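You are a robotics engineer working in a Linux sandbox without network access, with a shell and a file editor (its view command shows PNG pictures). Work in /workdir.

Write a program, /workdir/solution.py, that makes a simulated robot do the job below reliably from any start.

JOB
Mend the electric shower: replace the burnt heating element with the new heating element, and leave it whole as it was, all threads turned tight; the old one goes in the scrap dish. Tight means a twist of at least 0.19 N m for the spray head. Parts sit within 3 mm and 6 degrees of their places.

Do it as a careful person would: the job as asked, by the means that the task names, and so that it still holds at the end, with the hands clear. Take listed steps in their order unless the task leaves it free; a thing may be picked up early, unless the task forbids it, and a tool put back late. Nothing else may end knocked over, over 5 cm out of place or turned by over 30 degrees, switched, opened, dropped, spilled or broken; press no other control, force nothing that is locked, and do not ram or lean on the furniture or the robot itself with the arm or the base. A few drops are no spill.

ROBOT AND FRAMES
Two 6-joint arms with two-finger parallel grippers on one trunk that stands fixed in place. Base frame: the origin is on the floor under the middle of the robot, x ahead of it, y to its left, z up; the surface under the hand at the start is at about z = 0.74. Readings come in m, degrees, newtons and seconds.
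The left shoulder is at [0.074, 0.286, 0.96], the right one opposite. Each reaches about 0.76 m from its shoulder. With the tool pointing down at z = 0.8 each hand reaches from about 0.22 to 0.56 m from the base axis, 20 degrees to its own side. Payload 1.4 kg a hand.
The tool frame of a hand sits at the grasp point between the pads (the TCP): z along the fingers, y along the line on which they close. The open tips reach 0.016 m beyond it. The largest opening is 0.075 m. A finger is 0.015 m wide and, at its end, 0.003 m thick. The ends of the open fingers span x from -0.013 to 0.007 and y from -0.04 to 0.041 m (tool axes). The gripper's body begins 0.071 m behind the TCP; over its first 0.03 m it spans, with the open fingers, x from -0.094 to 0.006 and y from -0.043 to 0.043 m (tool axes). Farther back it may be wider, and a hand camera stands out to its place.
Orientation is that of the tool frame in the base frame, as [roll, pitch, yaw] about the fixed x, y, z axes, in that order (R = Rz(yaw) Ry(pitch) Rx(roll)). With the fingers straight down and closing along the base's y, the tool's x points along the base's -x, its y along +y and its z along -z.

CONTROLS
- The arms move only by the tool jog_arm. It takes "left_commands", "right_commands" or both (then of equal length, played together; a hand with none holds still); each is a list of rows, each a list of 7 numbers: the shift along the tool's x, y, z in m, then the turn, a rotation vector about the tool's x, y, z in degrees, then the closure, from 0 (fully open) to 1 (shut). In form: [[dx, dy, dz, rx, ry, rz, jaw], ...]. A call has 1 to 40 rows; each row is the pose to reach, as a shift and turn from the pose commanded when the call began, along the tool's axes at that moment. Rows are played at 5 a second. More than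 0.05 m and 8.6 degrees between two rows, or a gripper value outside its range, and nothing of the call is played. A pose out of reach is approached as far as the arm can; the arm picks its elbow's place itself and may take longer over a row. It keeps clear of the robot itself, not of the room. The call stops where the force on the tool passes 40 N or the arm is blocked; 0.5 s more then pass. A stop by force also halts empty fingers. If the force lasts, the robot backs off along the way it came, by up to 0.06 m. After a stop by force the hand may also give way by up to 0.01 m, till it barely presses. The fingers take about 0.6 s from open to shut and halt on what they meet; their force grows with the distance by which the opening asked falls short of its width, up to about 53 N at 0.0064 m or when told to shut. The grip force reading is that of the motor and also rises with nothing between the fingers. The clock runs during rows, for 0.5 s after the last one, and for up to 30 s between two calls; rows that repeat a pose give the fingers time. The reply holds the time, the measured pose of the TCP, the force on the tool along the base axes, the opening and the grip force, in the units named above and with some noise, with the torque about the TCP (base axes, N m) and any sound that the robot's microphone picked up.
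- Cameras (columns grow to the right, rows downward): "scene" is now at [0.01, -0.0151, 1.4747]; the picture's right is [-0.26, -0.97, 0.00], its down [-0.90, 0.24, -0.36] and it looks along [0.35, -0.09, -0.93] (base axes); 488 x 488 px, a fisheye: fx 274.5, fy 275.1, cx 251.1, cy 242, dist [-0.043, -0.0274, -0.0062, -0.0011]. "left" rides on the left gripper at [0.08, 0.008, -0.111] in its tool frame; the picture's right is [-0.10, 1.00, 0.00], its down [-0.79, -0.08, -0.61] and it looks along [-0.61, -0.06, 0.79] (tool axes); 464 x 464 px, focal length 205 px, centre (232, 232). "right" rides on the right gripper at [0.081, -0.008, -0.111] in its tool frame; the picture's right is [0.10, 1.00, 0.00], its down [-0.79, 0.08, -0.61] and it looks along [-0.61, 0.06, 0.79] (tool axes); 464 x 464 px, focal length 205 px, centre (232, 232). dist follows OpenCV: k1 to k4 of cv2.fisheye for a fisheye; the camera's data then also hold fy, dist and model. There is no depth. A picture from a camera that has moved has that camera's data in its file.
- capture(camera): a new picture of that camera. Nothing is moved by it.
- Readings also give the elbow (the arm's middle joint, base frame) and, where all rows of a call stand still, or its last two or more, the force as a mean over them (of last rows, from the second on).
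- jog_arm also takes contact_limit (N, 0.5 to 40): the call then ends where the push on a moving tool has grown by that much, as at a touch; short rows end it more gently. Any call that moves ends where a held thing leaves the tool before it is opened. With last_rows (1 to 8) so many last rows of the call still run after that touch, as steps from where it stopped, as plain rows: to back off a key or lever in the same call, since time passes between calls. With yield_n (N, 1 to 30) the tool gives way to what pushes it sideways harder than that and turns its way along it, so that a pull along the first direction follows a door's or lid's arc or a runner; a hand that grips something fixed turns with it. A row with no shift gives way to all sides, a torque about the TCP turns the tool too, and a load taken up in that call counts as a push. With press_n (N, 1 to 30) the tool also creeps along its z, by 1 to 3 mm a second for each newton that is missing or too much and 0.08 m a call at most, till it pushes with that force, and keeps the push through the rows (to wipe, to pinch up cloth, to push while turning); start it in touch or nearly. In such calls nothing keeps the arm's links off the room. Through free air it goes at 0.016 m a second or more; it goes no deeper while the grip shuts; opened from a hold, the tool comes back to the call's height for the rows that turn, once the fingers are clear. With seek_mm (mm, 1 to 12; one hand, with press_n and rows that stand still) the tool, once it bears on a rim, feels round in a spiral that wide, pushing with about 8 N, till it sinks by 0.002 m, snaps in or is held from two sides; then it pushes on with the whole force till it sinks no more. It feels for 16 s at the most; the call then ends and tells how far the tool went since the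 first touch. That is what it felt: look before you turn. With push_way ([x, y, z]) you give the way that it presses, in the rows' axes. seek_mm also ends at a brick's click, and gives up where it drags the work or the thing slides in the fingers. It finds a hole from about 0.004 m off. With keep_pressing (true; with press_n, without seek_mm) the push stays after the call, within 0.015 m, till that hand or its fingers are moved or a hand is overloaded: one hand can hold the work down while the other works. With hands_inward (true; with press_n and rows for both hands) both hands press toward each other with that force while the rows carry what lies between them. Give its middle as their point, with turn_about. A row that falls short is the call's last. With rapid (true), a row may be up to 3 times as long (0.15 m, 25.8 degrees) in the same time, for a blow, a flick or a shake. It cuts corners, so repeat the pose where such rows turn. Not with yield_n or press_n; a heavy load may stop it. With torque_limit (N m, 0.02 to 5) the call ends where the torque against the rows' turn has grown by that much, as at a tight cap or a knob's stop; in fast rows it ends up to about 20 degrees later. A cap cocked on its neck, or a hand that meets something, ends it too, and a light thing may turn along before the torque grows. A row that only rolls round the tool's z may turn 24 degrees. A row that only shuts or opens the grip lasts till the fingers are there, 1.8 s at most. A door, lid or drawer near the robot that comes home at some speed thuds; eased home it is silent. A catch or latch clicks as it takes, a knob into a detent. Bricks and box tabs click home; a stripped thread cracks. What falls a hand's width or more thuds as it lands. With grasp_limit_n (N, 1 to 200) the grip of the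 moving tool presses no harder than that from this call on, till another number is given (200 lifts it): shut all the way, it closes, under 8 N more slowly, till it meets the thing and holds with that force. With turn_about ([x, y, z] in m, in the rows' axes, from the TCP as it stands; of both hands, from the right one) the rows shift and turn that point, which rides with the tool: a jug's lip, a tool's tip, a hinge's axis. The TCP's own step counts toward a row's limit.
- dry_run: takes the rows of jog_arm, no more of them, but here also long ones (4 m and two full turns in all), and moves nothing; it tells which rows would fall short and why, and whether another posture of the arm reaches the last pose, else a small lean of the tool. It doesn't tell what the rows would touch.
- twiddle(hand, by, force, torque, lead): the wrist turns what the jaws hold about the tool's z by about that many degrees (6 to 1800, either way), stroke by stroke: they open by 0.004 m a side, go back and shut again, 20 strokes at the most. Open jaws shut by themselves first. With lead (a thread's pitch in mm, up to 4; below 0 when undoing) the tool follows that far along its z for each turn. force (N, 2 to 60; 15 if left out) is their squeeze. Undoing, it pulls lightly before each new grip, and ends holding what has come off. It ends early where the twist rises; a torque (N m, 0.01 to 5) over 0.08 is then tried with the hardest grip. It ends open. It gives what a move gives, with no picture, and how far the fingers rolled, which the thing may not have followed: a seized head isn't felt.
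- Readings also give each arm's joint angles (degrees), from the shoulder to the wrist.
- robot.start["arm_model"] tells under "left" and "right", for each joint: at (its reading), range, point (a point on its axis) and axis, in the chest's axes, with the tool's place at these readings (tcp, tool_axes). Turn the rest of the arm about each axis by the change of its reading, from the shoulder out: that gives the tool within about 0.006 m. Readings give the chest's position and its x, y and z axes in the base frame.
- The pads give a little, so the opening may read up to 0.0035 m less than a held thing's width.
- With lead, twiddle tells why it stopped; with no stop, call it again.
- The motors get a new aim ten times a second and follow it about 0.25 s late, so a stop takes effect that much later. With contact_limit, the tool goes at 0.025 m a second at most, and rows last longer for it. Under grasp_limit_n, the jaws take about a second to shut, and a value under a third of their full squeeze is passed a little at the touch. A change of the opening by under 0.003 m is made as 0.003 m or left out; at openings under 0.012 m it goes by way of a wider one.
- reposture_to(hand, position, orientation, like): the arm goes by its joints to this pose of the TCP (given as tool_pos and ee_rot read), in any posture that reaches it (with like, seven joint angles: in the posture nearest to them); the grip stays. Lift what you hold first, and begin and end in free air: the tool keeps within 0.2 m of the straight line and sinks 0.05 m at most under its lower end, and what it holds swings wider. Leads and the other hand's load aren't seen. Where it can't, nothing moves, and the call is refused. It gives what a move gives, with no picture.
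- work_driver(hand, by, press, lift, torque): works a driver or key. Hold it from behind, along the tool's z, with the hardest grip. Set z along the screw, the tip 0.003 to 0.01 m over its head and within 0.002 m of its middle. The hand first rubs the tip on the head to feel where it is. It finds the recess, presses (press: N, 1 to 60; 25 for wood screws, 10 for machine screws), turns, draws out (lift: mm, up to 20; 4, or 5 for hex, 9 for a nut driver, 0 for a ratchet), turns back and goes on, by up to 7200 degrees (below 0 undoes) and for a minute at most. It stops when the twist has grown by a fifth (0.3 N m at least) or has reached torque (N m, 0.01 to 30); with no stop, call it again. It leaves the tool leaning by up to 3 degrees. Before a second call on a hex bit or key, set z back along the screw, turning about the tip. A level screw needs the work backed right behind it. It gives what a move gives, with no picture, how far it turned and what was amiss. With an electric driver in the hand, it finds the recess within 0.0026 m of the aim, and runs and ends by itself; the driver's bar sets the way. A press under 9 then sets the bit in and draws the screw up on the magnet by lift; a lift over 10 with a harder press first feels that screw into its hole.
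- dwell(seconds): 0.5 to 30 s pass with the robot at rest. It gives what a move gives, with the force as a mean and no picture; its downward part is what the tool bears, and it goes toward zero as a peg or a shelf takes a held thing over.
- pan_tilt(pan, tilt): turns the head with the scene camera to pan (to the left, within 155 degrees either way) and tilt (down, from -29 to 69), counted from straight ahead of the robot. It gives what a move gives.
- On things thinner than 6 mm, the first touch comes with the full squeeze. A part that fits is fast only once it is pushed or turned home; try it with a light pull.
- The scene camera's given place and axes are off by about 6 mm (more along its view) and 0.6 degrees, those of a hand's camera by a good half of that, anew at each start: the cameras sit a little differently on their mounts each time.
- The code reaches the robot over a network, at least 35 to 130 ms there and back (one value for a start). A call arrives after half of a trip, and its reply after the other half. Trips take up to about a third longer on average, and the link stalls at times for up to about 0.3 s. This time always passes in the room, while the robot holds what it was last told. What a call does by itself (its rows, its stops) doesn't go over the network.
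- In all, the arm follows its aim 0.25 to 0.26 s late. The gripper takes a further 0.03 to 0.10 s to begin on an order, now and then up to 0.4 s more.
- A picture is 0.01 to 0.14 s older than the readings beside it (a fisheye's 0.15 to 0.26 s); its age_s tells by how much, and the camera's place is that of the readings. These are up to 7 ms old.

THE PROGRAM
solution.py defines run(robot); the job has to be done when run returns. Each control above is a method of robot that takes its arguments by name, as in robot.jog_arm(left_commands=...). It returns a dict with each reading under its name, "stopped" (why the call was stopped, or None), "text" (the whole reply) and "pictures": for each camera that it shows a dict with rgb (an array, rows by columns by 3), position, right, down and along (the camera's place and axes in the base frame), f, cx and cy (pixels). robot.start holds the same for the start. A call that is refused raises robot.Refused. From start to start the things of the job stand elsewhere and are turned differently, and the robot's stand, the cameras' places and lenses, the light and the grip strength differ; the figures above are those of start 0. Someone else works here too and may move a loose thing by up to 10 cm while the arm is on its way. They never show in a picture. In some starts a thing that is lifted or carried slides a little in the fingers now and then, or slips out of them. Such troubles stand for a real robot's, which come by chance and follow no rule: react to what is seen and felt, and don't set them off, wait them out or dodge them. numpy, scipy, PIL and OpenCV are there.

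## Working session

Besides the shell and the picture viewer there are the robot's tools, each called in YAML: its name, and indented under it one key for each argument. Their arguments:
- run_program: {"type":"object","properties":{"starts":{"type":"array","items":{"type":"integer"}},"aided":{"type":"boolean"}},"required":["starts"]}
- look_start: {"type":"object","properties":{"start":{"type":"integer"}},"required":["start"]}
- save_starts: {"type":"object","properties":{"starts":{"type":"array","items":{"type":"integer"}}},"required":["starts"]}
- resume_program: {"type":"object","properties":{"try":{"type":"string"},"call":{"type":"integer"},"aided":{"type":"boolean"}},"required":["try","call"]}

Start 0 reads:
time: 0.0
left_tool_pos: [0.2639, 0.0653, 0.9703]
left_ee_rot: [179.2, -0.4, 179.7]
left_wrist_force: [-0.3, 0.5, 0.1]
left_torque: [0.02, 0.02, 0.01]
left_width: 0.075
left_gripper_force: 0.0
left_joint angles: [43.6, 16.0, 0.0, 88.5, 76.4, 90.3, 43.4]
left_elbow: [0.1271, 0.236, 1.2139]
right_tool_pos: [0.3196, -0.2319, 0.9706]
right_ee_rot: [179.5, 0.2, 180.0]
right_wrist_force: [0.3, -0.3, 0.2]
right_torque: [0.01, -0.02, 0.0]
right_width: 0.075
right_gripper_force: 0.1
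right_joint angles: [12.4, 8.2, 0.0, 97.9, 73.6, 89.6, 12.4]
right_elbow: [0.1161, -0.2879, 1.221]
chest position: [0.0001, 0.0001, 0.96]
chest axes: [[1.0, -0.0004, 0.0], [0.0004, 1.0, 0.0], [0.0, 0.0, 1.0]]
head pan, tilt: [-15.0, 68.8]
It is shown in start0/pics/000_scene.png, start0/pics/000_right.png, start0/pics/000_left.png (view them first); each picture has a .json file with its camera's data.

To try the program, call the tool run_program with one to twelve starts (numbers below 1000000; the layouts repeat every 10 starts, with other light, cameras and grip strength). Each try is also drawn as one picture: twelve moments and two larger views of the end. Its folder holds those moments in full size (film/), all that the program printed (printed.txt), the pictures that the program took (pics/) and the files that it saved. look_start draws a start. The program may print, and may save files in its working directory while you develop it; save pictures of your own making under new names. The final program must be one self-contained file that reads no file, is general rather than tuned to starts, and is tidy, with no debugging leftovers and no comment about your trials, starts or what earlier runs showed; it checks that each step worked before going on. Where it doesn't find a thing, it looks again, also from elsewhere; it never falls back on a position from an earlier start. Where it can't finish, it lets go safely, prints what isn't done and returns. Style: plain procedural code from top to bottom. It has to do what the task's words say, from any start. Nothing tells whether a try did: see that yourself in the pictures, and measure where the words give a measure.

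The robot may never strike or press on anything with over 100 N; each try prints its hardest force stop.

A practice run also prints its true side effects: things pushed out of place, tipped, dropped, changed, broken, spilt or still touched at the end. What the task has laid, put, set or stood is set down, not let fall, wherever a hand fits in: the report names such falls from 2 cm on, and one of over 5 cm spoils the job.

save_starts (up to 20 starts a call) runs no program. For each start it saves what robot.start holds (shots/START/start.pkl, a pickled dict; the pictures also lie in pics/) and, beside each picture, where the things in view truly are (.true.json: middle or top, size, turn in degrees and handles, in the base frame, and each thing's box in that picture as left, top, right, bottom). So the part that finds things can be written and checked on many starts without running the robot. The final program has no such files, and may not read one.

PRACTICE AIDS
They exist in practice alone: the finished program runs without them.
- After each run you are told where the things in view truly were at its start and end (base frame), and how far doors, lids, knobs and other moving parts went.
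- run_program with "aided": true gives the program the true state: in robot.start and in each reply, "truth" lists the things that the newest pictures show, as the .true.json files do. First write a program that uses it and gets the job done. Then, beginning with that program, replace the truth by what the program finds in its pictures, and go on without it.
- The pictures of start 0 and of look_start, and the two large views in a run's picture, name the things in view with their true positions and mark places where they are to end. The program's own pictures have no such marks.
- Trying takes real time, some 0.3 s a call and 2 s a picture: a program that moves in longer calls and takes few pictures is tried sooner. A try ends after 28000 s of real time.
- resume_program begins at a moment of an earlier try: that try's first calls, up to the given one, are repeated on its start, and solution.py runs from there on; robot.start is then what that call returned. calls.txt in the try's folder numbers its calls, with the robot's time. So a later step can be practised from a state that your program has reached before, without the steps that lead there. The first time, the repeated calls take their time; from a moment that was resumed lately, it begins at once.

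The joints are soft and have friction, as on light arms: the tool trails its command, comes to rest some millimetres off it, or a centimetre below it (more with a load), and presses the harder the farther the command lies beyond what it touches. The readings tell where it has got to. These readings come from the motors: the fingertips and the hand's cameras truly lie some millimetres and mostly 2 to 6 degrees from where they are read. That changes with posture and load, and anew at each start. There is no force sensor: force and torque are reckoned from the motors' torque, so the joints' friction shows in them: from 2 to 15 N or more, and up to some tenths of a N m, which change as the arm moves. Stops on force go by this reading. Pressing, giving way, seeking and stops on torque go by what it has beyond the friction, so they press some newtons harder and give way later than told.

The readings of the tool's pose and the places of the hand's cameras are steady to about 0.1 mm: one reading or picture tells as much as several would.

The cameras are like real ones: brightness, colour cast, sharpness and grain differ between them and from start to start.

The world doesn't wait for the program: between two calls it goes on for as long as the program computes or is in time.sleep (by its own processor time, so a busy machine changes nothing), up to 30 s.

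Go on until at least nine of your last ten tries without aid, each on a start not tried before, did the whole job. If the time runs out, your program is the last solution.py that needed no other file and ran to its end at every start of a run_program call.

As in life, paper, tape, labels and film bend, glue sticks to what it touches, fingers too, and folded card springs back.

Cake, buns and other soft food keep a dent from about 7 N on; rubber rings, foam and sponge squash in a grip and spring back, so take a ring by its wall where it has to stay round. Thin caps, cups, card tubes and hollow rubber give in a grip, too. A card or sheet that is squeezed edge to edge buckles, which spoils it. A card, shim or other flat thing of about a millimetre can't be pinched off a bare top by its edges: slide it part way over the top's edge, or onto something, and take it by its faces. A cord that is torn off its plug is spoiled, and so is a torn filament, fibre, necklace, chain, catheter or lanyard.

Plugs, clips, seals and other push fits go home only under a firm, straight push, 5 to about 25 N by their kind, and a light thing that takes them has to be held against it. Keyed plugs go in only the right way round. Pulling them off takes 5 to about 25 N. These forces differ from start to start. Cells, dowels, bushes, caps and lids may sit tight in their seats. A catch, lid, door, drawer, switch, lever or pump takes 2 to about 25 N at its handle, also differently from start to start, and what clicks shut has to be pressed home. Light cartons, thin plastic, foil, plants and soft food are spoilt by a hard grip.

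```bash
cd /workdir; ls -laR . | head -50; cat start0/pics/*.json; nproc; free -g
```

```text
.:
total 16
drwxr-xr-x  4 agent agent 4096 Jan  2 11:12 .
drwxr-xr-x 22 root  root  4096 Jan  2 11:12 ..
drwxr-xr-x  2 agent agent 4096 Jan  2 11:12 pics
drwxr-xr-x  3 agent agent 4096 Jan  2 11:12 start0

./pics:
total 8
drwxr-xr-x 2 agent agent 4096 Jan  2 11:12 .
drwxr-xr-x 4 agent agent 4096 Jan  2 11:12 ..

./start0:
total 12
drwxr-xr-x 3 agent agent 4096 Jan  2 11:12 .
drwxr-xr-x 4 agent agent 4096 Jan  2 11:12 ..
drwxr-xr-x 2 agent agent 4096 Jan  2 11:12 pics

./start0/pics:
total 944
drwxr-xr-x 2 agent agent   4096 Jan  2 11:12 .
drwxr-xr-x 3 agent agent   4096 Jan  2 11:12 ..
-rw-r--r-- 1 agent agent    198 Jan  1  1970 000_left.json
-rw-r--r-- 1 agent agent 290005 Jan  1  1970 000_left.png
-rw-r--r-- 1 agent agent    198 Jan  1  1970 000_right.json
-rw-r--r-- 1 agent agent 263336 Jan  1  1970 000_right.png
-rw-r--r-- 1 agent agent    272 Jan  1  1970 000_scene.json
-rw-r--r-- 1 agent agent 385802 Jan  1  1970 000_scene.png
{"position": [0.1852, 0.0707, 1.083], "right": [0.1026, 0.9946, 0.0148], "down": [0.7902, -0.0905, 0.6061], "along": [0.6042, -0.0505, -0.7953], "f": 205.1, "cx": 232.0, "cy": 232.0, "age_s": 0.017}{"position": [0.2381, -0.2421, 1.082], "right": [-0.0969, 0.9953, 0.0084], "down": [0.7838, 0.0711, 0.6168], "along": [0.6134, 0.0664, -0.7871], "f": 205.1, "cx": 232.0, "cy": 232.0, "age_s": 0.032}{"position": [0.01, -0.0151, 1.4747], "right": [-0.2598, -0.9657, 0.0], "down": [-0.9, 0.2421, -0.3624], "along": [0.3499, -0.0941, -0.932], "f": 274.5, "cx": 251.1, "cy": 242.0, "fy": 275.1, "dist": [-0.043, -0.0274, -0.0062, -0.0011], "model": "fisheye", "age_s": 0.238}2
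               total        used        free      shared  buff/cache   available
Mem:               3           0           3           0           0           3
Swap:              0           0           0
```

View /workdir/start0/pics/000_scene.png

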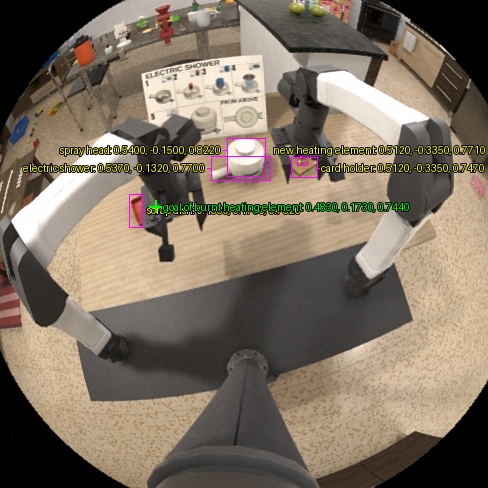

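View /workdir/start0/pics/000_right.png

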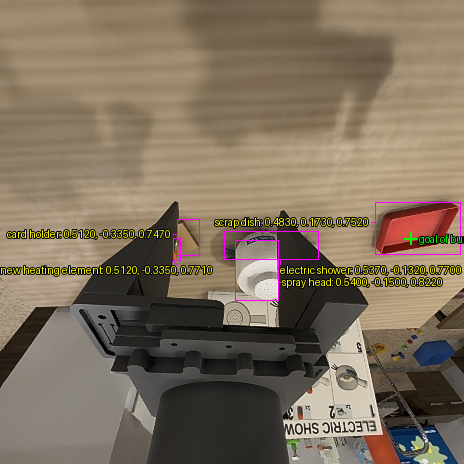

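View /workdir/start0/pics/000_left.png

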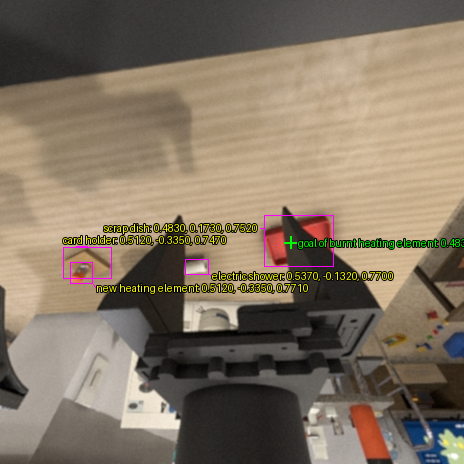

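save_starts:
  starts: [0,1,2,3,4,5,6,7,8,9,10,11,12,13,14,15,16,17,18,19]

```text
shots/0: start.pkl, pics/000_scene.true.json, pics/000_right.true.json, pics/000_left.true.json
shots/1: start.pkl, pics/000_scene.true.json, pics/000_right.true.json, pics/000_left.true.json
shots/2: start.pkl, pics/000_scene.true.json, pics/000_right.true.json, pics/000_left.true.json
shots/3: start.pkl, pics/000_scene.true.json, pics/000_right.true.json, pics/000_left.true.json
shots/4: start.pkl, pics/000_scene.true.json, pics/000_right.true.json, pics/000_left.true.json
shots/5: start.pkl, pics/000_scene.true.json, pics/000_right.true.json, pics/000_left.true.json
shots/6: start.pkl, pics/000_scene.true.json, pics/000_right.true.json, pics/000_left.true.json
shots/7: start.pkl, pics/000_scene.true.json, pics/000_right.true.json, pics/000_left.true.json
shots/8: start.pkl, pics/000_scene.true.json, pics/000_right.true.json, pics/000_left.true.json
shots/9: start.pkl, pics/000_scene.true.json, pics/000_right.true.json, pics/000_left.true.json
shots/10: start.pkl, pics/000_scene.true.json, pics/000_right.true.json, pics/000_left.true.json
shots/11: start.pkl, pics/000_scene.true.json, pics/000_right.true.json, pics/000_left.true.json
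shots/12: start.pkl, pics/000_scene.true.json, pics/000_right.true.json, pics/000_left.true.json
shots/13: start.pkl, pics/000_scene.true.json, pics/000_right.true.json, pics/000_left.true.json
shots/14: start.pkl, pics/000_scene.true.json, pics/000_right.true.json, pics/000_left.true.json
shots/15: start.pkl, pics/000_scene.true.json, pics/000_right.true.json, pics/000_left.true.json
shots/16: start.pkl, pics/000_scene.true.json, pics/000_right.true.json, pics/000_left.true.json
shots/17: start.pkl, pics/000_scene.true.json, pics/000_right.true.json, pics/000_left.true.json
shots/18: start.pkl, pics/000_scene.true.json, pics/000_right.true.json, pics/000_left.true.json
shots/19: start.pkl, pics/000_scene.true.json, pics/000_right.true.json, pics/000_left.true.json
```

look_start:
  start: 1

```text
time: 0.0
left_tool_pos: [0.2707, 0.0412, 0.9708]
left_ee_rot: [-180.0, 0.5, 179.8]
left_wrist_force: [0.0, 0.0, -0.3]
left_torque: [-0.02, 0.02, 0.0]
left_width: 0.0749
left_gripper_force: 0.0
left_joint angles: [45.6, 19.9, 0.0, 83.2, 76.6, 90.3, 45.4]
left_elbow: [0.1371, 0.2221, 1.2079]
right_tool_pos: [0.3616, -0.2949, 0.9703]
right_ee_rot: [179.6, 0.9, 179.9]
right_wrist_force: [-0.2, -0.3, -0.2]
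right_torque: [-0.04, 0.02, 0.04]
right_width: 0.0749
right_gripper_force: 0.0
right_joint angles: [0.6, 15.4, 0.0, 89.1, 74.6, 89.6, 0.7]
right_elbow: [0.15, -0.2992, 1.2149]
chest position: [0.0, 0.0002, 0.9601]
chest axes: [[1.0, -0.0004, 0.0], [0.0004, 1.0, 0.0], [0.0, 0.0, 1.0]]
head pan, tilt: [3.0, 63.9]
pictures: runs/002_start1/pics/000_scene.png, runs/002_start1/pics/000_right.png, runs/002_start1/pics/000_left.png
```

```bash
cd /workdir; for i in 0 1 2 3 4 5 6 7 8 9 10; do echo == $i; cat shots/$i/pics/000_scene.true.json; echo; done; python3 -c "
import pickle
d=pickle.load(open('shots/0/start.pkl','rb'))
for k,v in d.items():
    if k!='pictures': print(k,v)
for k,v in d['pictures'].items():
    print(k,{a:b for a,b in v.items() if a!='rgb'})
"
```

```text
== 0
{"time_s": 0.0, "things": [{"name": "electric shower", "centre": [0.537, -0.132, 0.77], "size": [0.194, 0.112, 0.06], "yaw": -80.0, "tilt": 0, "foot_top_z": [0.74, 0.8], "box": [211, 156, 270, 180]}, {"name": "new heating element", "centre": [0.512, -0.335, 0.771], "size": [0.025, 0.025, 0.049], "yaw": -67.0, "tilt": 0, "foot_top_z": [0.747, 0.796], "box": [297, 157, 307, 165]}, {"name": "spray head", "centre": [0.54, -0.15, 0.822], "size": [0.116, 0.116, 0.072], "yaw": -80.0, "tilt": 0, "foot_top_z": [0.786, 0.858], "box": [227, 138, 265, 176]}, {"name": "scrap dish", "top": [0.483, 0.173, 0.744], "size": [0.12, 0.09], "yaw": -76.0}, {"name": "card holder", "centre": [0.512, -0.335, 0.747], "size": [0.08, 0.07, 0.014], "yaw": -67.0, "tilt": 0, "foot_top_z": [0.74, 0.754], "box": [291, 157, 317, 177]}, {"name": "scrap dish", "centre": [0.483, 0.173, 0.752], "size": [0.13, 0.1, 0.025], "yaw": -76.0, "tilt": 0, "foot_top_z": [0.74, 0.765], "box": [129, 194, 143, 227]}]}
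== 1
{"time_s": 0.0, "things": [{"name": "electric shower", "centre": [0.499, -0.131, 0.77], "size": [0.194, 0.112, 0.06], "yaw": -97.0, "tilt": 0, "foot_top_z": [0.74, 0.8], "box": [273, 201, 330, 227]}, {"name": "new heating element", "centre": [0.526, -0.285, 0.752], "size": [0.025, 0.025, 0.049], "yaw": -91.0, "tilt": 90, "foot_top_z": [0.74, 0.765], "box": [337, 203, 353, 212]}, {"name": "spray head", "centre": [0.497, -0.148, 0.822], "size": [0.116, 0.116, 0.072], "yaw": -97.0, "tilt": 0, "foot_top_z": [0.786, 0.858], "box": [289, 182, 330, 223]}, {"name": "scrap dish", "top": [0.508, 0.172, 0.744], "size": [0.12, 0.09], "yaw": -88.0}, {"name": "card holder", "centre": [0.457, -0.311, 0.747], "size": [0.08, 0.07, 0.014], "yaw": -88.0, "tilt": 0, "foot_top_z": [0.74, 0.754], "box": [341, 215, 368, 237]}, {"name": "scrap dish", "centre": [0.508, 0.172, 0.752], "size": [0.13, 0.1, 0.025], "yaw": -88.0, "tilt": 0, "foot_top_z": [0.74, 0.765], "box": [186, 192, 212, 220]}]}
== 2
{"time_s": 0.0, "things": [{"name": "electric shower", "centre": [0.514, -0.123, 0.77], "size": [0.194, 0.112, 0.06], "yaw": -72.0, "tilt": 0, "foot_top_z": [0.74, 0.8], "box": [178, 344, 234, 382]}, {"name": "new heating element", "centre": [0.494, -0.371, 0.771], "size": [0.025, 0.025, 0.049], "yaw": -103.0, "tilt": 0, "foot_top_z": [0.747, 0.796]}, {"name": "spray head", "centre": [0.52, -0.14, 0.822], "size": [0.116, 0.116, 0.072], "yaw": -72.0, "tilt": 0, "foot_top_z": [0.786, 0.858], "box": [191, 330, 231, 369]}, {"name": "scrap dish", "top": [0.525, 0.112, 0.744], "size": [0.12, 0.09], "yaw": -111.0}, {"name": "card holder", "centre": [0.494, -0.371, 0.747], "size": [0.08, 0.07, 0.014], "yaw": -103.0, "tilt": 0, "foot_top_z": [0.74, 0.754], "box": [267, 340, 277, 353]}, {"name": "scrap dish",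 "centre": [0.525, 0.112, 0.752], "size": [0.13, 0.1, 0.025], "yaw": -111.0, "tilt": 0, "foot_top_z": [0.74, 0.765], "box": [116, 371, 134, 393]}]}
== 3
{"time_s": 0.0, "things": [{"name": "electric shower", "centre": [0.504, -0.083, 0.77], "size": [0.194, 0.112, 0.06], "yaw": -94.0, "tilt": 0, "foot_top_z": [0.74, 0.8], "box": [216, 174, 278, 194]}, {"name": "new heating element", "centre": [0.464, -0.263, 0.771], "size": [0.025, 0.025, 0.049], "yaw": -89.0, "tilt": 0, "foot_top_z": [0.747, 0.796], "box": [301, 174, 309, 187]}, {"name": "spray head", "centre": [0.503, -0.101, 0.822], "size": [0.116, 0.116, 0.072], "yaw": -94.0, "tilt": 0, "foot_top_z": [0.786, 0.858], "box": [233, 150, 273, 190]}, {"name": "scrap dish", "top": [0.486, 0.239, 0.744], "size": [0.12, 0.09], "yaw": -64.0}, {"name": "card holder", "centre": [0.464, -0.263, 0.747], "size": [0.08, 0.07, 0.014], "yaw": -89.0, "tilt": 0, "foot_top_z": [0.74, 0.754], "box": [290, 175, 320, 198]}, {"name": "scrap dish", "centre": [0.486, 0.239, 0.752], "size": [0.13, 0.1, 0.025], "yaw": -64.0, "tilt": 0, "foot_top_z": [0.74, 0.765], "box": [125, 186, 173, 224]}]}
== 4
{"time_s": 0.0, "things": [{"name": "electric shower", "centre": [0.518, -0.066, 0.77], "size": [0.194, 0.112, 0.06], "yaw": -108.0, "tilt": 0, "foot_top_z": [0.74, 0.8], "box": [165, 334, 227, 357]}, {"name": "new heating element", "centre": [0.417, -0.336, 0.752], "size": [0.025, 0.025, 0.049], "yaw": 77.0, "tilt": 90, "foot_top_z": [0.74, 0.765], "box": [279, 332, 295, 342]}, {"name": "spray head", "centre": [0.513, -0.083, 0.822], "size": [0.116, 0.116, 0.072], "yaw": -108.0, "tilt": 0, "foot_top_z": [0.786, 0.858], "box": [179, 313, 220, 353]}, {"name": "scrap dish", "top": [0.476, 0.182, 0.744], "size": [0.12, 0.09], "yaw": -101.0}, {"name": "card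 holder", "centre": [0.51, -0.271, 0.747], "size": [0.08, 0.07, 0.014], "yaw": -104.0, "tilt": 0, "foot_top_z": [0.74, 0.754], "box": [242, 314, 270, 336]}, {"name": "scrap dish", "centre": [0.476, 0.182, 0.752], "size": [0.13, 0.1, 0.025], "yaw": -101.0, "tilt": 0, "foot_top_z": [0.74, 0.765], "box": [104, 356, 130, 392]}]}
== 5
{"time_s": 0.0, "things": [{"name": "electric shower", "centre": [0.493, -0.101, 0.77], "size": [0.194, 0.112, 0.06], "yaw": -110.0, "tilt": 0, "foot_top_z": [0.74, 0.8], "box": [219, 246, 266, 270]}, {"name": "new heating element", "centre": [0.497, -0.357, 0.771], "size": [0.025, 0.025, 0.049], "yaw": -100.0, "tilt": 0, "foot_top_z": [0.747, 0.796], "box": [307, 227, 316, 241]}, {"name": "spray head", "centre": [0.487, -0.117, 0.822], "size": [0.116, 0.116, 0.072], "yaw": -110.0, "tilt": 0, "foot_top_z": [0.786, 0.858], "box": [222, 225, 261, 266]}, {"name": "scrap dish", "top": [0.505, 0.119, 0.744], "size": [0.12, 0.09], "yaw": -93.0}, {"name": "scrap dish", "centre": [0.505, 0.119, 0.752], "size": [0.13, 0.1, 0.025], "yaw": -93.0, "tilt": 0, "foot_top_z": [0.74, 0.765], "box": [150, 253, 160, 283]}, {"name": "card holder", "centre": [0.497, -0.357, 0.747], "size": [0.08, 0.07, 0.014], "yaw": -100.0, "tilt": 0, "foot_top_z": [0.74, 0.754], "box": [302, 228, 323, 249]}]}
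== 6
{"time_s": 0.0, "things": [{"name": "electric shower", "centre": [0.502, 0.048, 0.77], "size": [0.194, 0.112, 0.06], "yaw": -88.0, "tilt": 0, "foot_top_z": [0.74, 0.8], "box": [171, 275, 233, 299]}, {"name": "new heating element", "centre": [0.549, -0.175, 0.752], "size": [0.025, 0.025, 0.049], "yaw": 57.0, "tilt": 90, "foot_top_z": [0.74, 0.765]}, {"name": "spray head", "centre": [0.502, 0.03, 0.822], "size": [0.116, 0.116, 0.072], "yaw": -88.0, "tilt": 0, "foot_top_z": [0.786, 0.858], "box": [186, 256, 225, 295]}, {"name": "scrap dish", "top": [0.475, 0.285, 0.744], "size": [0.12, 0.09], "yaw": -84.0}, {"name": "card holder", "centre": [0.443, -0.194, 0.747], "size": [0.08, 0.07, 0.014], "yaw": -93.0, "tilt": 0, "foot_top_z": [0.74, 0.754], "box": [267, 286, 293, 303]}, {"name": "scrap dish", "centre": [0.475, 0.285, 0.752], "size": [0.13, 0.1, 0.025], "yaw": -84.0, "tilt": 0, "foot_top_z": [0.74, 0.765], "box": [112, 280, 153, 321]}]}
== 7
{"time_s": 0.0, "things": [{"name": "electric shower", "centre": [0.508, -0.085, 0.77], "size": [0.194, 0.112, 0.06], "yaw": -103.0, "tilt": 0, "foot_top_z": [0.74, 0.8], "box": [195, 217, 257, 237]}, {"name": "new heating element", "centre": [0.488, -0.265, 0.771], "size": [0.025, 0.025, 0.049], "yaw": -115.0, "tilt": 0, "foot_top_z": [0.747, 0.796]}, {"name": "spray head", "centre": [0.505, -0.102, 0.822], "size": [0.116, 0.116, 0.072], "yaw": -103.0, "tilt": 0, "foot_top_z": [0.786, 0.858], "box": [211, 193, 251, 232]}, {"name": "scrap dish", "top": [0.482, 0.206, 0.744], "size": [0.12, 0.09], "yaw": -78.0}, {"name": "card holder", "centre": [0.488, -0.265, 0.747], "size": [0.08, 0.07, 0.014], "yaw": -115.0, "tilt": 0, "foot_top_z": [0.74, 0.754], "box": [269, 203, 295, 225]}, {"name": "scrap dish", "centre": [0.482, 0.206,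 0.752], "size": [0.13, 0.1, 0.025], "yaw": -78.0, "tilt": 0, "foot_top_z": [0.74, 0.765], "box": [121, 243, 165, 275]}]}
== 8
{"time_s": 0.0, "things": [{"name": "electric shower", "centre": [0.503, -0.029, 0.77], "size": [0.194, 0.112, 0.06], "yaw": -105.0, "tilt": 0, "foot_top_z": [0.74, 0.8], "box": [325, 293, 381, 346]}, {"name": "new heating element", "centre": [0.361, -0.157, 0.752], "size": [0.025, 0.025, 0.049], "yaw": -30.0, "tilt": 90, "foot_top_z": [0.74, 0.765], "box": [361, 365, 379, 381]}, {"name": "spray head", "centre": [0.498, -0.047, 0.822], "size": [0.116, 0.116, 0.072], "yaw": -105.0, "tilt": 0, "foot_top_z": [0.786, 0.858], "box": [341, 293, 383, 337]}, {"name": "scrap dish", "top": [0.479, 0.195, 0.744], "size": [0.12, 0.09], "yaw": -90.0}, {"name": "scrap dish", "centre": [0.479, 0.195, 0.752], "size": [0.13, 0.1, 0.025], "yaw": -90.0, "tilt": 0, "foot_top_z": [0.74, 0.765], "box": [263, 288, 312, 316]}, {"name": "card holder", "centre": [0.501, -0.256, 0.747], "size": [0.08, 0.07, 0.014], "yaw": -87.0, "tilt": 0, "foot_top_z": [0.74, 0.754], "box": [394, 341, 411, 358]}]}
== 9
{"time_s": 0.0, "things": [{"name": "electric shower", "centre": [0.513, -0.078, 0.77], "size": [0.194, 0.112, 0.06], "yaw": -102.0, "tilt": 0, "foot_top_z": [0.74, 0.8], "box": [167, 282, 228, 306]}, {"name": "new heating element", "centre": [0.473, -0.317, 0.771], "size": [0.025, 0.025, 0.049], "yaw": -67.0, "tilt": 0, "foot_top_z": [0.747, 0.796]}, {"name": "spray head", "centre": [0.509, -0.095, 0.822], "size": [0.116, 0.116, 0.072], "yaw": -102.0, "tilt": 0, "foot_top_z": [0.786, 0.858], "box": [181, 262, 221, 302]}, {"name": "scrap dish", "top": [0.505, 0.179, 0.744], "size": [0.12, 0.09], "yaw": -69.0}, {"name": "card holder", "centre": [0.473, -0.317, 0.747], "size":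 [0.08, 0.07, 0.014], "yaw": -67.0, "tilt": 0, "foot_top_z": [0.74, 0.754], "box": [254, 268, 285, 291]}, {"name": "scrap dish", "centre": [0.505, 0.179, 0.752], "size": [0.13, 0.1, 0.025], "yaw": -69.0, "tilt": 0, "foot_top_z": [0.74, 0.765], "box": [118, 301, 149, 340]}]}
== 10
{"time_s": 0.0, "things": [{"name": "electric shower", "centre": [0.537, -0.132, 0.77], "size": [0.194, 0.112, 0.06], "yaw": -80.0, "tilt": 0, "foot_top_z": [0.74, 0.8], "box": [312, 355, 372, 386]}, {"name": "new heating element", "centre": [0.512, -0.335, 0.771], "size": [0.025, 0.025, 0.049], "yaw": -67.0, "tilt": 0, "foot_top_z": [0.747, 0.796], "box": [392, 368, 405, 383]}, {"name": "spray head", "centre": [0.54, -0.15, 0.822], "size": [0.116, 0.116, 0.072], "yaw": -80.0, "tilt": 0, "foot_top_z": [0.786, 0.858], "box": [330, 339, 374, 380]}, {"name": "scrap dish", "top": [0.483, 0.173, 0.744], "size": [0.12, 0.09], "yaw": -76.0}, {"name": "scrap dish", "centre": [0.483, 0.173, 0.752], "size": [0.13, 0.1, 0.025], "yaw": -76.0, "tilt": 0, "foot_top_z": [0.74, 0.765], "box": [226, 349, 250, 378]}, {"name": "card holder", "centre": [0.512, -0.335, 0.747], "size": [0.08, 0.07, 0.014], "yaw": -67.0, "tilt": 0, "foot_top_z": [0.74, 0.754], "box": [378, 366, 410, 395]}]}
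stopped None
text time: 0.0
left_tool_pos: [0.2639, 0.0653, 0.9703]
left_ee_rot: [179.2, -0.4, 179.7]
left_wrist_force: [-0.3, 0.5, 0.1]
left_torque: [0.02, 0.02, 0.01]
left_width: 0.075
left_gripper_force: 0.0
left_joint angles: [43.6, 16.0, 0.0, 88.5, 76.4, 90.3, 43.4]
left_elbow: [0.1271, 0.236, 1.2139]
right_tool_pos: [0.3196, -0.2319, 0.9706]
right_ee_rot: [179.5, 0.2, 180.0]
right_wrist_force: [0.3, -0.3, 0.2]
right_torque: [0.01, -0.02, 0.0]
right_width: 0.075
right_gripper_force: 0.1
right_joint angles: [12.4, 8.2, 0.0, 97.9, 73.6, 89.6, 12.4]
right_elbow: [0.1161, -0.2879, 1.221]
chest position: [0.0001, 0.0001, 0.96]
chest axes: [[1.0, -0.0004, 0.0], [0.0004, 1.0, 0.0], [0.0, 0.0, 1.0]]
head pan, tilt: [-15.0, 68.8]
time 0.0
left_tool_pos [0.2639, 0.0653, 0.9703]
left_ee_rot [179.2, -0.4, 179.7]
left_wrist_force [-0.3, 0.5, 0.1]
left_torque [0.02, 0.02, 0.01]
left_width 0.075
left_gripper_force 0.0
left_joint angles [43.6, 16.0, 0.0, 88.5, 76.4, 90.3, 43.4]
left_elbow [0.1271, 0.236, 1.2139]
right_tool_pos [0.3196, -0.2319, 0.9706]
right_ee_rot [179.5, 0.2, 180.0]
right_wrist_force [0.3, -0.3, 0.2]
right_torque [0.01, -0.02, 0.0]
right_width 0.075
right_gripper_force 0.1
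right_joint angles [12.4, 8.2, 0.0, 97.9, 73.6, 89.6, 12.4]
right_elbow [0.1161, -0.2879, 1.221]
chest position [0.0001, 0.0001, 0.96]
chest axes [[1.0, -0.0004, 0.0], [0.0004, 1.0, 0.0], [0.0, 0.0, 1.0]]
head pan, tilt [-15.0, 68.8]
arm_model {'left': {'at': [43.62, 16.03, 0.01, 88.49, 76.35, 90.33, 43.35], 'range': [[-148.0, 173.0], [-88.0, 118.0], [0.0, 0.0], [2.0, 175.0], [-88.0, 88.0], [2.0, 178.0], [-118.0, 118.0]], 'point': [[0.06, 0.3, -0.0409], [0.0745, 0.2862, 0.0], [0.0745, 0.2862, 0.0], [0.1272, 0.2359, 0.2537], [0.3098, 0.0619, 0.2504], [0.3376, 0.0354, 0.1758], [0.3088, 0.0632, 0.1411]], 'axis': [[0.0, 0.0, -1.0], [0.6899, 0.7239, 0.0], [0.0, 0.0, 0.0], [0.6899, 0.7239, 0.0], [0.6899, 0.7239, 0.0], [0.7239, -0.6898, -0.0153], [0.0071, -0.0147, 0.9999]], 'slides': [False, False, False, False, False, False, False], 'tcp': [0.2639, 0.0653, 0.0104], 'tool_axes': [[-1.0, 0.0046, 0.0072], [0.0047, 0.9999, 0.0147], [-0.0071, 0.0147, -0.9999]]}, 'right': {'at': [12.42, 8.23, 0.0, 97.85, 73.59, 89.58, 12.43], 'range': [[-148.0, 173.0], [-88.0, 118.0], [0.0, 0.0], [2.0, 175.0], [-88.0, 88.0], [2.0, 178.0], [-118.0, 118.0]], 'point': [[0.06, -0.3, -0.0409], [0.0795, -0.2957, 0.0], [0.0795, -0.2957, 0.0], [0.1164, -0.2876, 0.2613], [0.3626, -0.2334, 0.2511], [0.4016, -0.2248, 0.1773], [0.3631, -0.233, 0.1418]], 'axis': [[0.0, 0.0, 1.0], [-0.215, 0.9766, 0.0], [0.0, 0.0, 0.0], [-0.215, 0.9766, 0.0], [-0.215, 0.9766, 0.0], [-0.9766, -0.215, -0.0058], [0.0041, 0.0084, -1.0]], 'slides': [False, False, False, False, False, False, False], 'tcp': [0.3197, -0.2319, 0.0106], 'tool_axes': [[-1.0, 0.0002, -0.0041], [0.0002, 1.0, 0.0084], [0.0041, 0.0084, -1.0]]}}
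scene {'position': array([ 0.01  , -0.0151,  1.4747]), 'right': array([-0.2598, -0.9657,  0.    ]), 'down': array([-0.9   ,  0.2421, -0.3624]), 'along': array([ 0.3499, -0.0941, -0.932 ]), 'f': 274.5, 'cx': 251.1, 'cy': 242.0, 'fy': 275.1, 'dist': array([-0.043 , -0.0274, -0.0062, -0.0011]), 'model': 'fisheye', 'age_s': 0.238}
right {'position': array([ 0.2381, -0.2421,  1.082 ]), 'right': array([-0.0969,  0.9953,  0.0084]), 'down': array([0.7838, 0.0711, 0.6168]), 'along': array([ 0.6134,  0.0664, -0.7871]), 'f': 205.1, 'cx': 232.0, 'cy': 232.0, 'age_s': 0.032}
left {'position': array([0.1852, 0.0707, 1.083 ]), 'right': array([0.1026, 0.9946, 0.0148]), 'down': array([ 0.7902, -0.0905,  0.6061]), 'along': array([ 0.6042, -0.0505, -0.7953]), 'f': 205.1, 'cx': 232.0, 'cy': 232.0, 'age_s': 0.017}
```

View /workdir/runs/002_start1/pics/000_scene.png

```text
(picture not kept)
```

```bash
cd /workdir; mkdir -p tmp; python3 -c "
import pickle,cv2,numpy as np
ims=[]
for s in range(12):
    d=pickle.load(open(f'shots/{s}/start.pkl','rb'))
    ims.append(d['pictures']['scene']['rgb'])
    print(s,d['head pan, tilt'],d['left_tool_pos'],d['right_tool_pos'],d['chest position'],d['pictures']['scene']['position'],d['pictures']['scene']['f'],d['pictures']['right']['f'], d['pictures']['right']['rgb'].shape)
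m=np.vstack([np.hstack(ims[i*4:i*4+4]) for i in range(3)])
cv2.imwrite('tmp/m.png',m[:,:,::-1])
im=ims[0][45:190,130:330]
cv2.imwrite('tmp/z.png',cv2.resize(im,None,fx=6,fy=6,interpolation=cv2.INTER_CUBIC)[:,:,::-1])
"
```

```text
0 [-15.0, 68.8] [0.2639, 0.0653, 0.9703] [0.3196, -0.2319, 0.9706] [0.0001, 0.0001, 0.96] [ 0.01   -0.0151  1.4747] 274.5 205.1 (464, 464, 3)
1 [3.0, 63.9] [0.2707, 0.0412, 0.9708] [0.3616, -0.2949, 0.9703] [0.0, 0.0002, 0.9601] [0.0185 0.0034 1.4799] 274.5 205.1 (464, 464, 3)
2 [-26.3, 33.8] [0.2727, 0.0275, 0.971] [0.2932, -0.2641, 0.9702] [-0.0, 0.0, 0.9599] [ 0.0379 -0.0414  1.5225] 274.5 205.1 (464, 464, 3)
3 [-9.1, 68.8] [0.3204, 0.093, 0.9705] [0.3165, -0.236, 0.9705] [-0.0001, -0.0001, 0.96] [ 0.0113 -0.0092  1.4747] 274.5 205.1 (464, 464, 3)
4 [-25.0, 38.4] [0.2707, 0.0425, 0.9711] [0.313, -0.241, 0.9704] [0.0002, -0.0, 0.9599] [ 0.0362 -0.0383  1.515 ] 274.5 205.1 (464, 464, 3)
5 [-14.6, 55.0] [0.274, 0.0234, 0.971] [0.3088, -0.2461, 1.0217] [0.0001, -0.0001, 0.9599] [ 0.027  -0.0191  1.4908] 274.5 205.1 (464, 464, 3)
6 [-10.1, 50.3] [0.334, 0.2108, 0.9936] [0.302, -0.1333, 0.9706] [0.0001, 0.0, 0.9598] [ 0.0332 -0.0142  1.4972] 274.5 205.1 (464, 464, 3)
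7 [-17.1, 61.0] [0.3177, 0.0943, 0.9705] [0.3217, -0.2291, 0.9706] [0.0001, 0.0, 0.9599] [ 0.0193 -0.0201  1.4833] 274.5 205.1 (464, 464, 3)
8 [32.4, 46.8] [0.3034, 0.137, 1.0011] [0.3119, -0.1226, 0.971] [-0.0, 0.0001, 0.9599] [0.0248 0.0449 1.5022] 274.5 205.1 (464, 464, 3)
9 [-25.1, 47.8] [0.3212, 0.0931, 0.9712] [0.3493, -0.1926, 0.969] [0.0001, -0.0002, 0.9598] [ 0.0291 -0.0352  1.5008] 274.5 205.1 (464, 464, 3)
10 [17.5, 33.5] [0.2646, 0.0633, 1.0104] [0.2933, -0.2644, 1.0308] [0.0001, 0.0002, 0.9599] [0.0434 0.0282 1.5229] 274.5 205.1 (464, 464, 3)
11 [5.9, 50.7] [0.2729, 0.0259, 0.9709] [0.3244, -0.228, 0.9704] [0.0001, 0.0, 0.9598] [0.0337 0.0082 1.4967] 274.5 205.1 (464, 464, 3)
```

View /workdir/tmp/m.png

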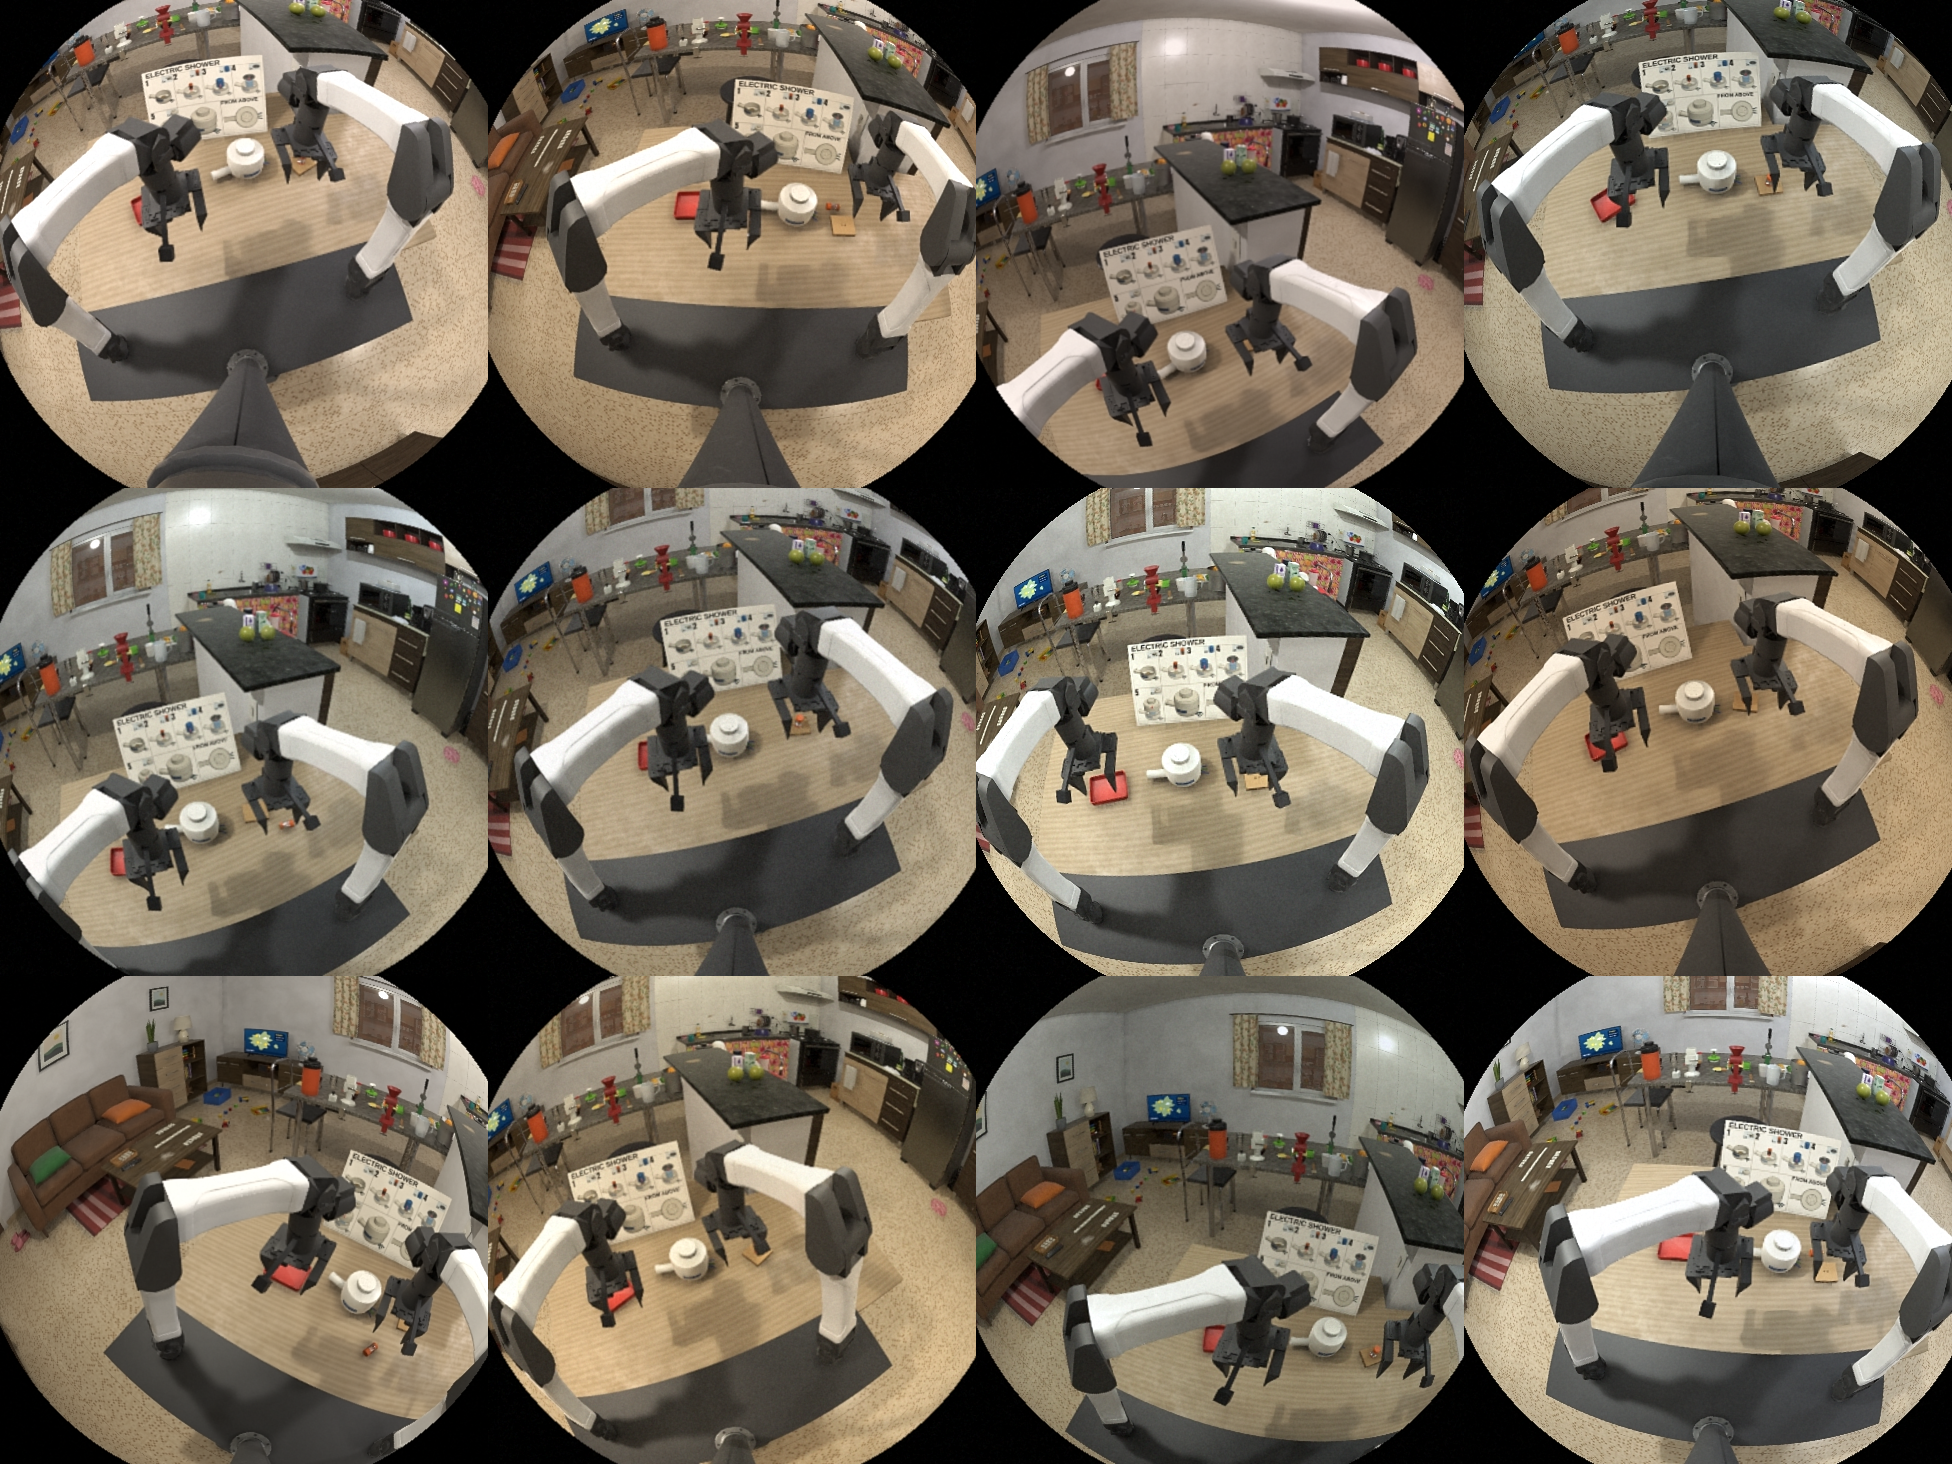

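View /workdir/tmp/z.png

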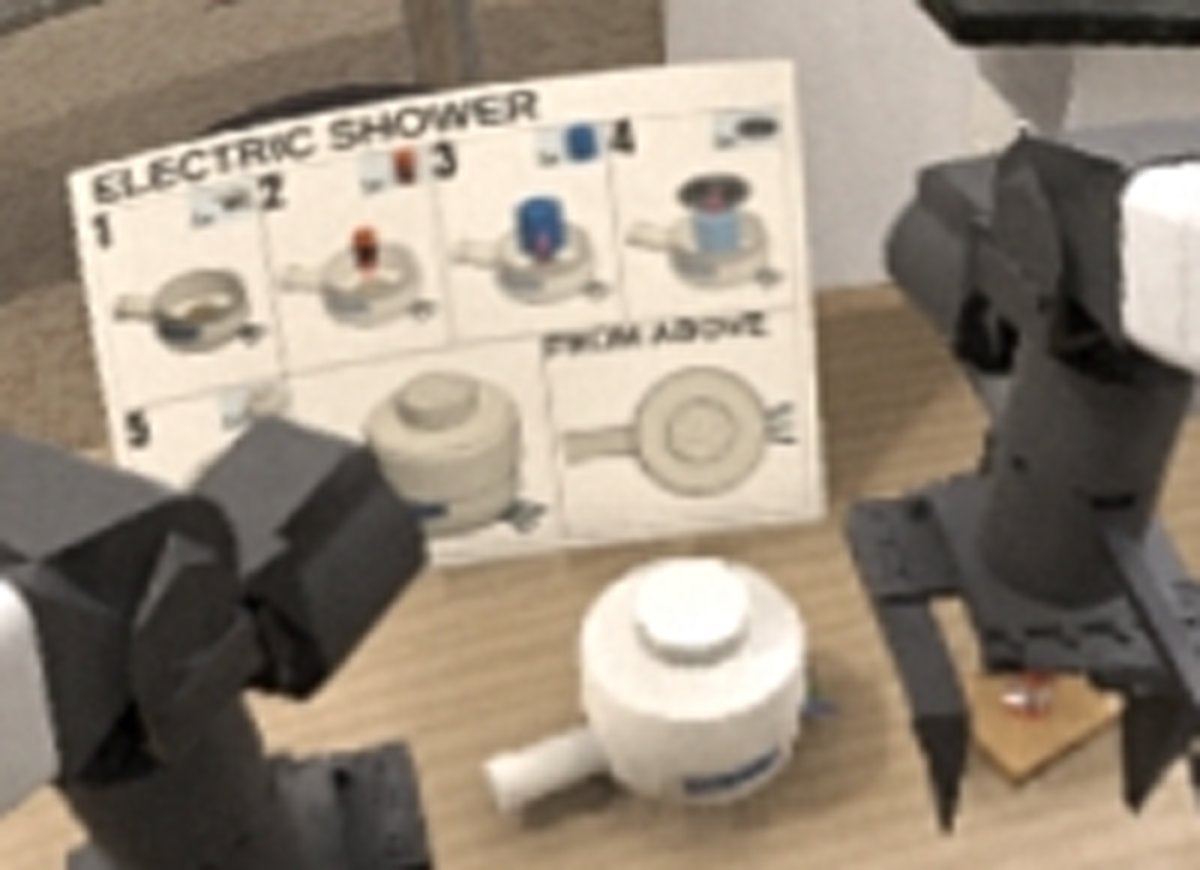

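```bash
mkdir -p /workdir/dev; cd /workdir/dev; cat > lib0.py <<'EOF'
import numpy as np, cv2, pickle, json
from scipy.spatial.transform import Rotation as Rot
np.set_printoptions(precision=4, suppress=True, linewidth=200)
S = {}
def Rm(rpy): return Rot.from_euler('xyz', rpy, degrees=True).as_matrix()
def down(yaw=0.0, lean=0.0):
    """tool down; yaw about base z; lean: fingers point forward by lean degrees"""
    R0 = np.diag([-1.0, 1.0, -1.0])
    return Rot.from_euler('z', yaw, degrees=True).as_matrix() @ Rot.from_euler('y', -lean, degrees=True).as_matrix() @ R0
def init(robot):
    S['robot'] = robot; S['r'] = robot.start
    S['cmd'] = {h: pose(h) for h in ('left', 'right')}
    S['jaw'] = {h: 1 - robot.start[h + '_width'] / 0.075 if robot.start[h + '_gripper_force'] < 3 else 1.0 for h in ('left', 'right')}
    S['jaw'] = {h: min(1, max(0, v)) for h, v in S['jaw'].items()}
    S['n'] = 0
def pose(h):
    r = S['r']
    return np.array(r[h + '_tool_pos'], float), Rm(r[h + '_ee_rot'])
def show(h, tag=''):
    r = S['r']
    print(f"{tag:14s} t={r['time']:.1f} {h[0]} p={np.array(r[h+'_tool_pos'])} rot={r[h+'_ee_rot']} F={r[h+'_wrist_force']} T={r[h+'_torque']} w={r[h+'_width']} g={r[h+'_gripper_force']} j={r[h+'_joint angles']} stop={r['stopped']}")
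def rows_to(h, p, R, jaw, step=0.03, astep=7.0, hold=0):
    p0, R0 = S['cmd'][h]
    d = R0.T @ (np.array(p) - p0); rv = np.degrees(Rot.from_matrix(R0.T @ R).as_rotvec())
    n = int(max(1, np.ceil(np.linalg.norm(d) / step), np.ceil(np.linalg.norm(rv) / astep)))
    rows = [list(d * k / n) + list(rv * k / n) + [jaw] for k in range(1, n + 1)]
    return [[float(x) for x in r] for r in rows + [rows[-1]] * hold]
def move(h, p, R=None, jaw=None, step=0.03, astep=7.0, hold=0, **kw):
    if R is None: R = S['cmd'][h][1]
    if jaw is None: jaw = S['jaw'][h]
    rows = rows_to(h, p, R, jaw, step, astep, hold)
    r = S['robot'].jog_arm(**{h + '_commands': rows}, **kw)
    S['r'] = r; S['jaw'][h] = jaw
    S['cmd'][h] = (np.array(p, float), R) if not r['stopped'] else pose(h)
    return r
def snap(cam, name):
    r = S['robot'].capture(camera=cam)
    pic = r['pictures'][cam]
    d = dict(pic=pic, truth=r.get('truth'), read={k: v for k, v in S['r'].items() if k not in ('pictures',)})
    pickle.dump(d, open(f'{name}.pkl', 'wb'))
    return pic
def thing(name, r=None):
    r = r or S['robot'].start
    for t in r['truth']:
        if t['name'] == name and 'centre' in t: return t
EOF
cat > e1.py <<'EOF'
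def run(robot):
    init(robot)
    print(robot.start['truth'])
    r = move('right', [0.38, -0.2, 0.95], down(0, 40)); print(r['text']); print(r.keys()); print(r['pictures'].keys())
    r = robot.capture(camera='right'); print(r['text']); print(r.keys())
    move('left', [0.25, 0.3, 0.97], down(0, 0)); show('left')
    for i, (p, yaw, lean) in enumerate([([0.52, -0.13, 1.0], 0, 60), ([0.6, -0.06, 0.98], 0, 70), ([0.6, -0.2, 0.98], 0, 70), ([0.62, -0.13, 0.92], 0, 70), ([0.62, -0.04, 0.92], 0, 70)]):
        r = move('right', p, down(yaw, lean)); show('right', str(p))
        snap('right', f'b{i}')
    move('right', [0.45, -0.2, 0.95], down(0, 30))
    for i, (p, yaw, lean) in enumerate([([0.5, -0.15, 0.9], 0, 20), ([0.5, -0.335, 0.83], 0, 10), ([0.47, -0.335, 0.80], 0, 40)]):
        r = move('right', p, down(yaw, lean)); show('right', str(p))
        snap('right', f'c{i}')
    r = robot.pan_tilt(pan=-10, tilt=60); print(r['text'], r['pictures'].keys())
    snap('scene', 's0')
EOF
cat lib0.py e1.py > ../solution.py
```

```text
(no output)
```

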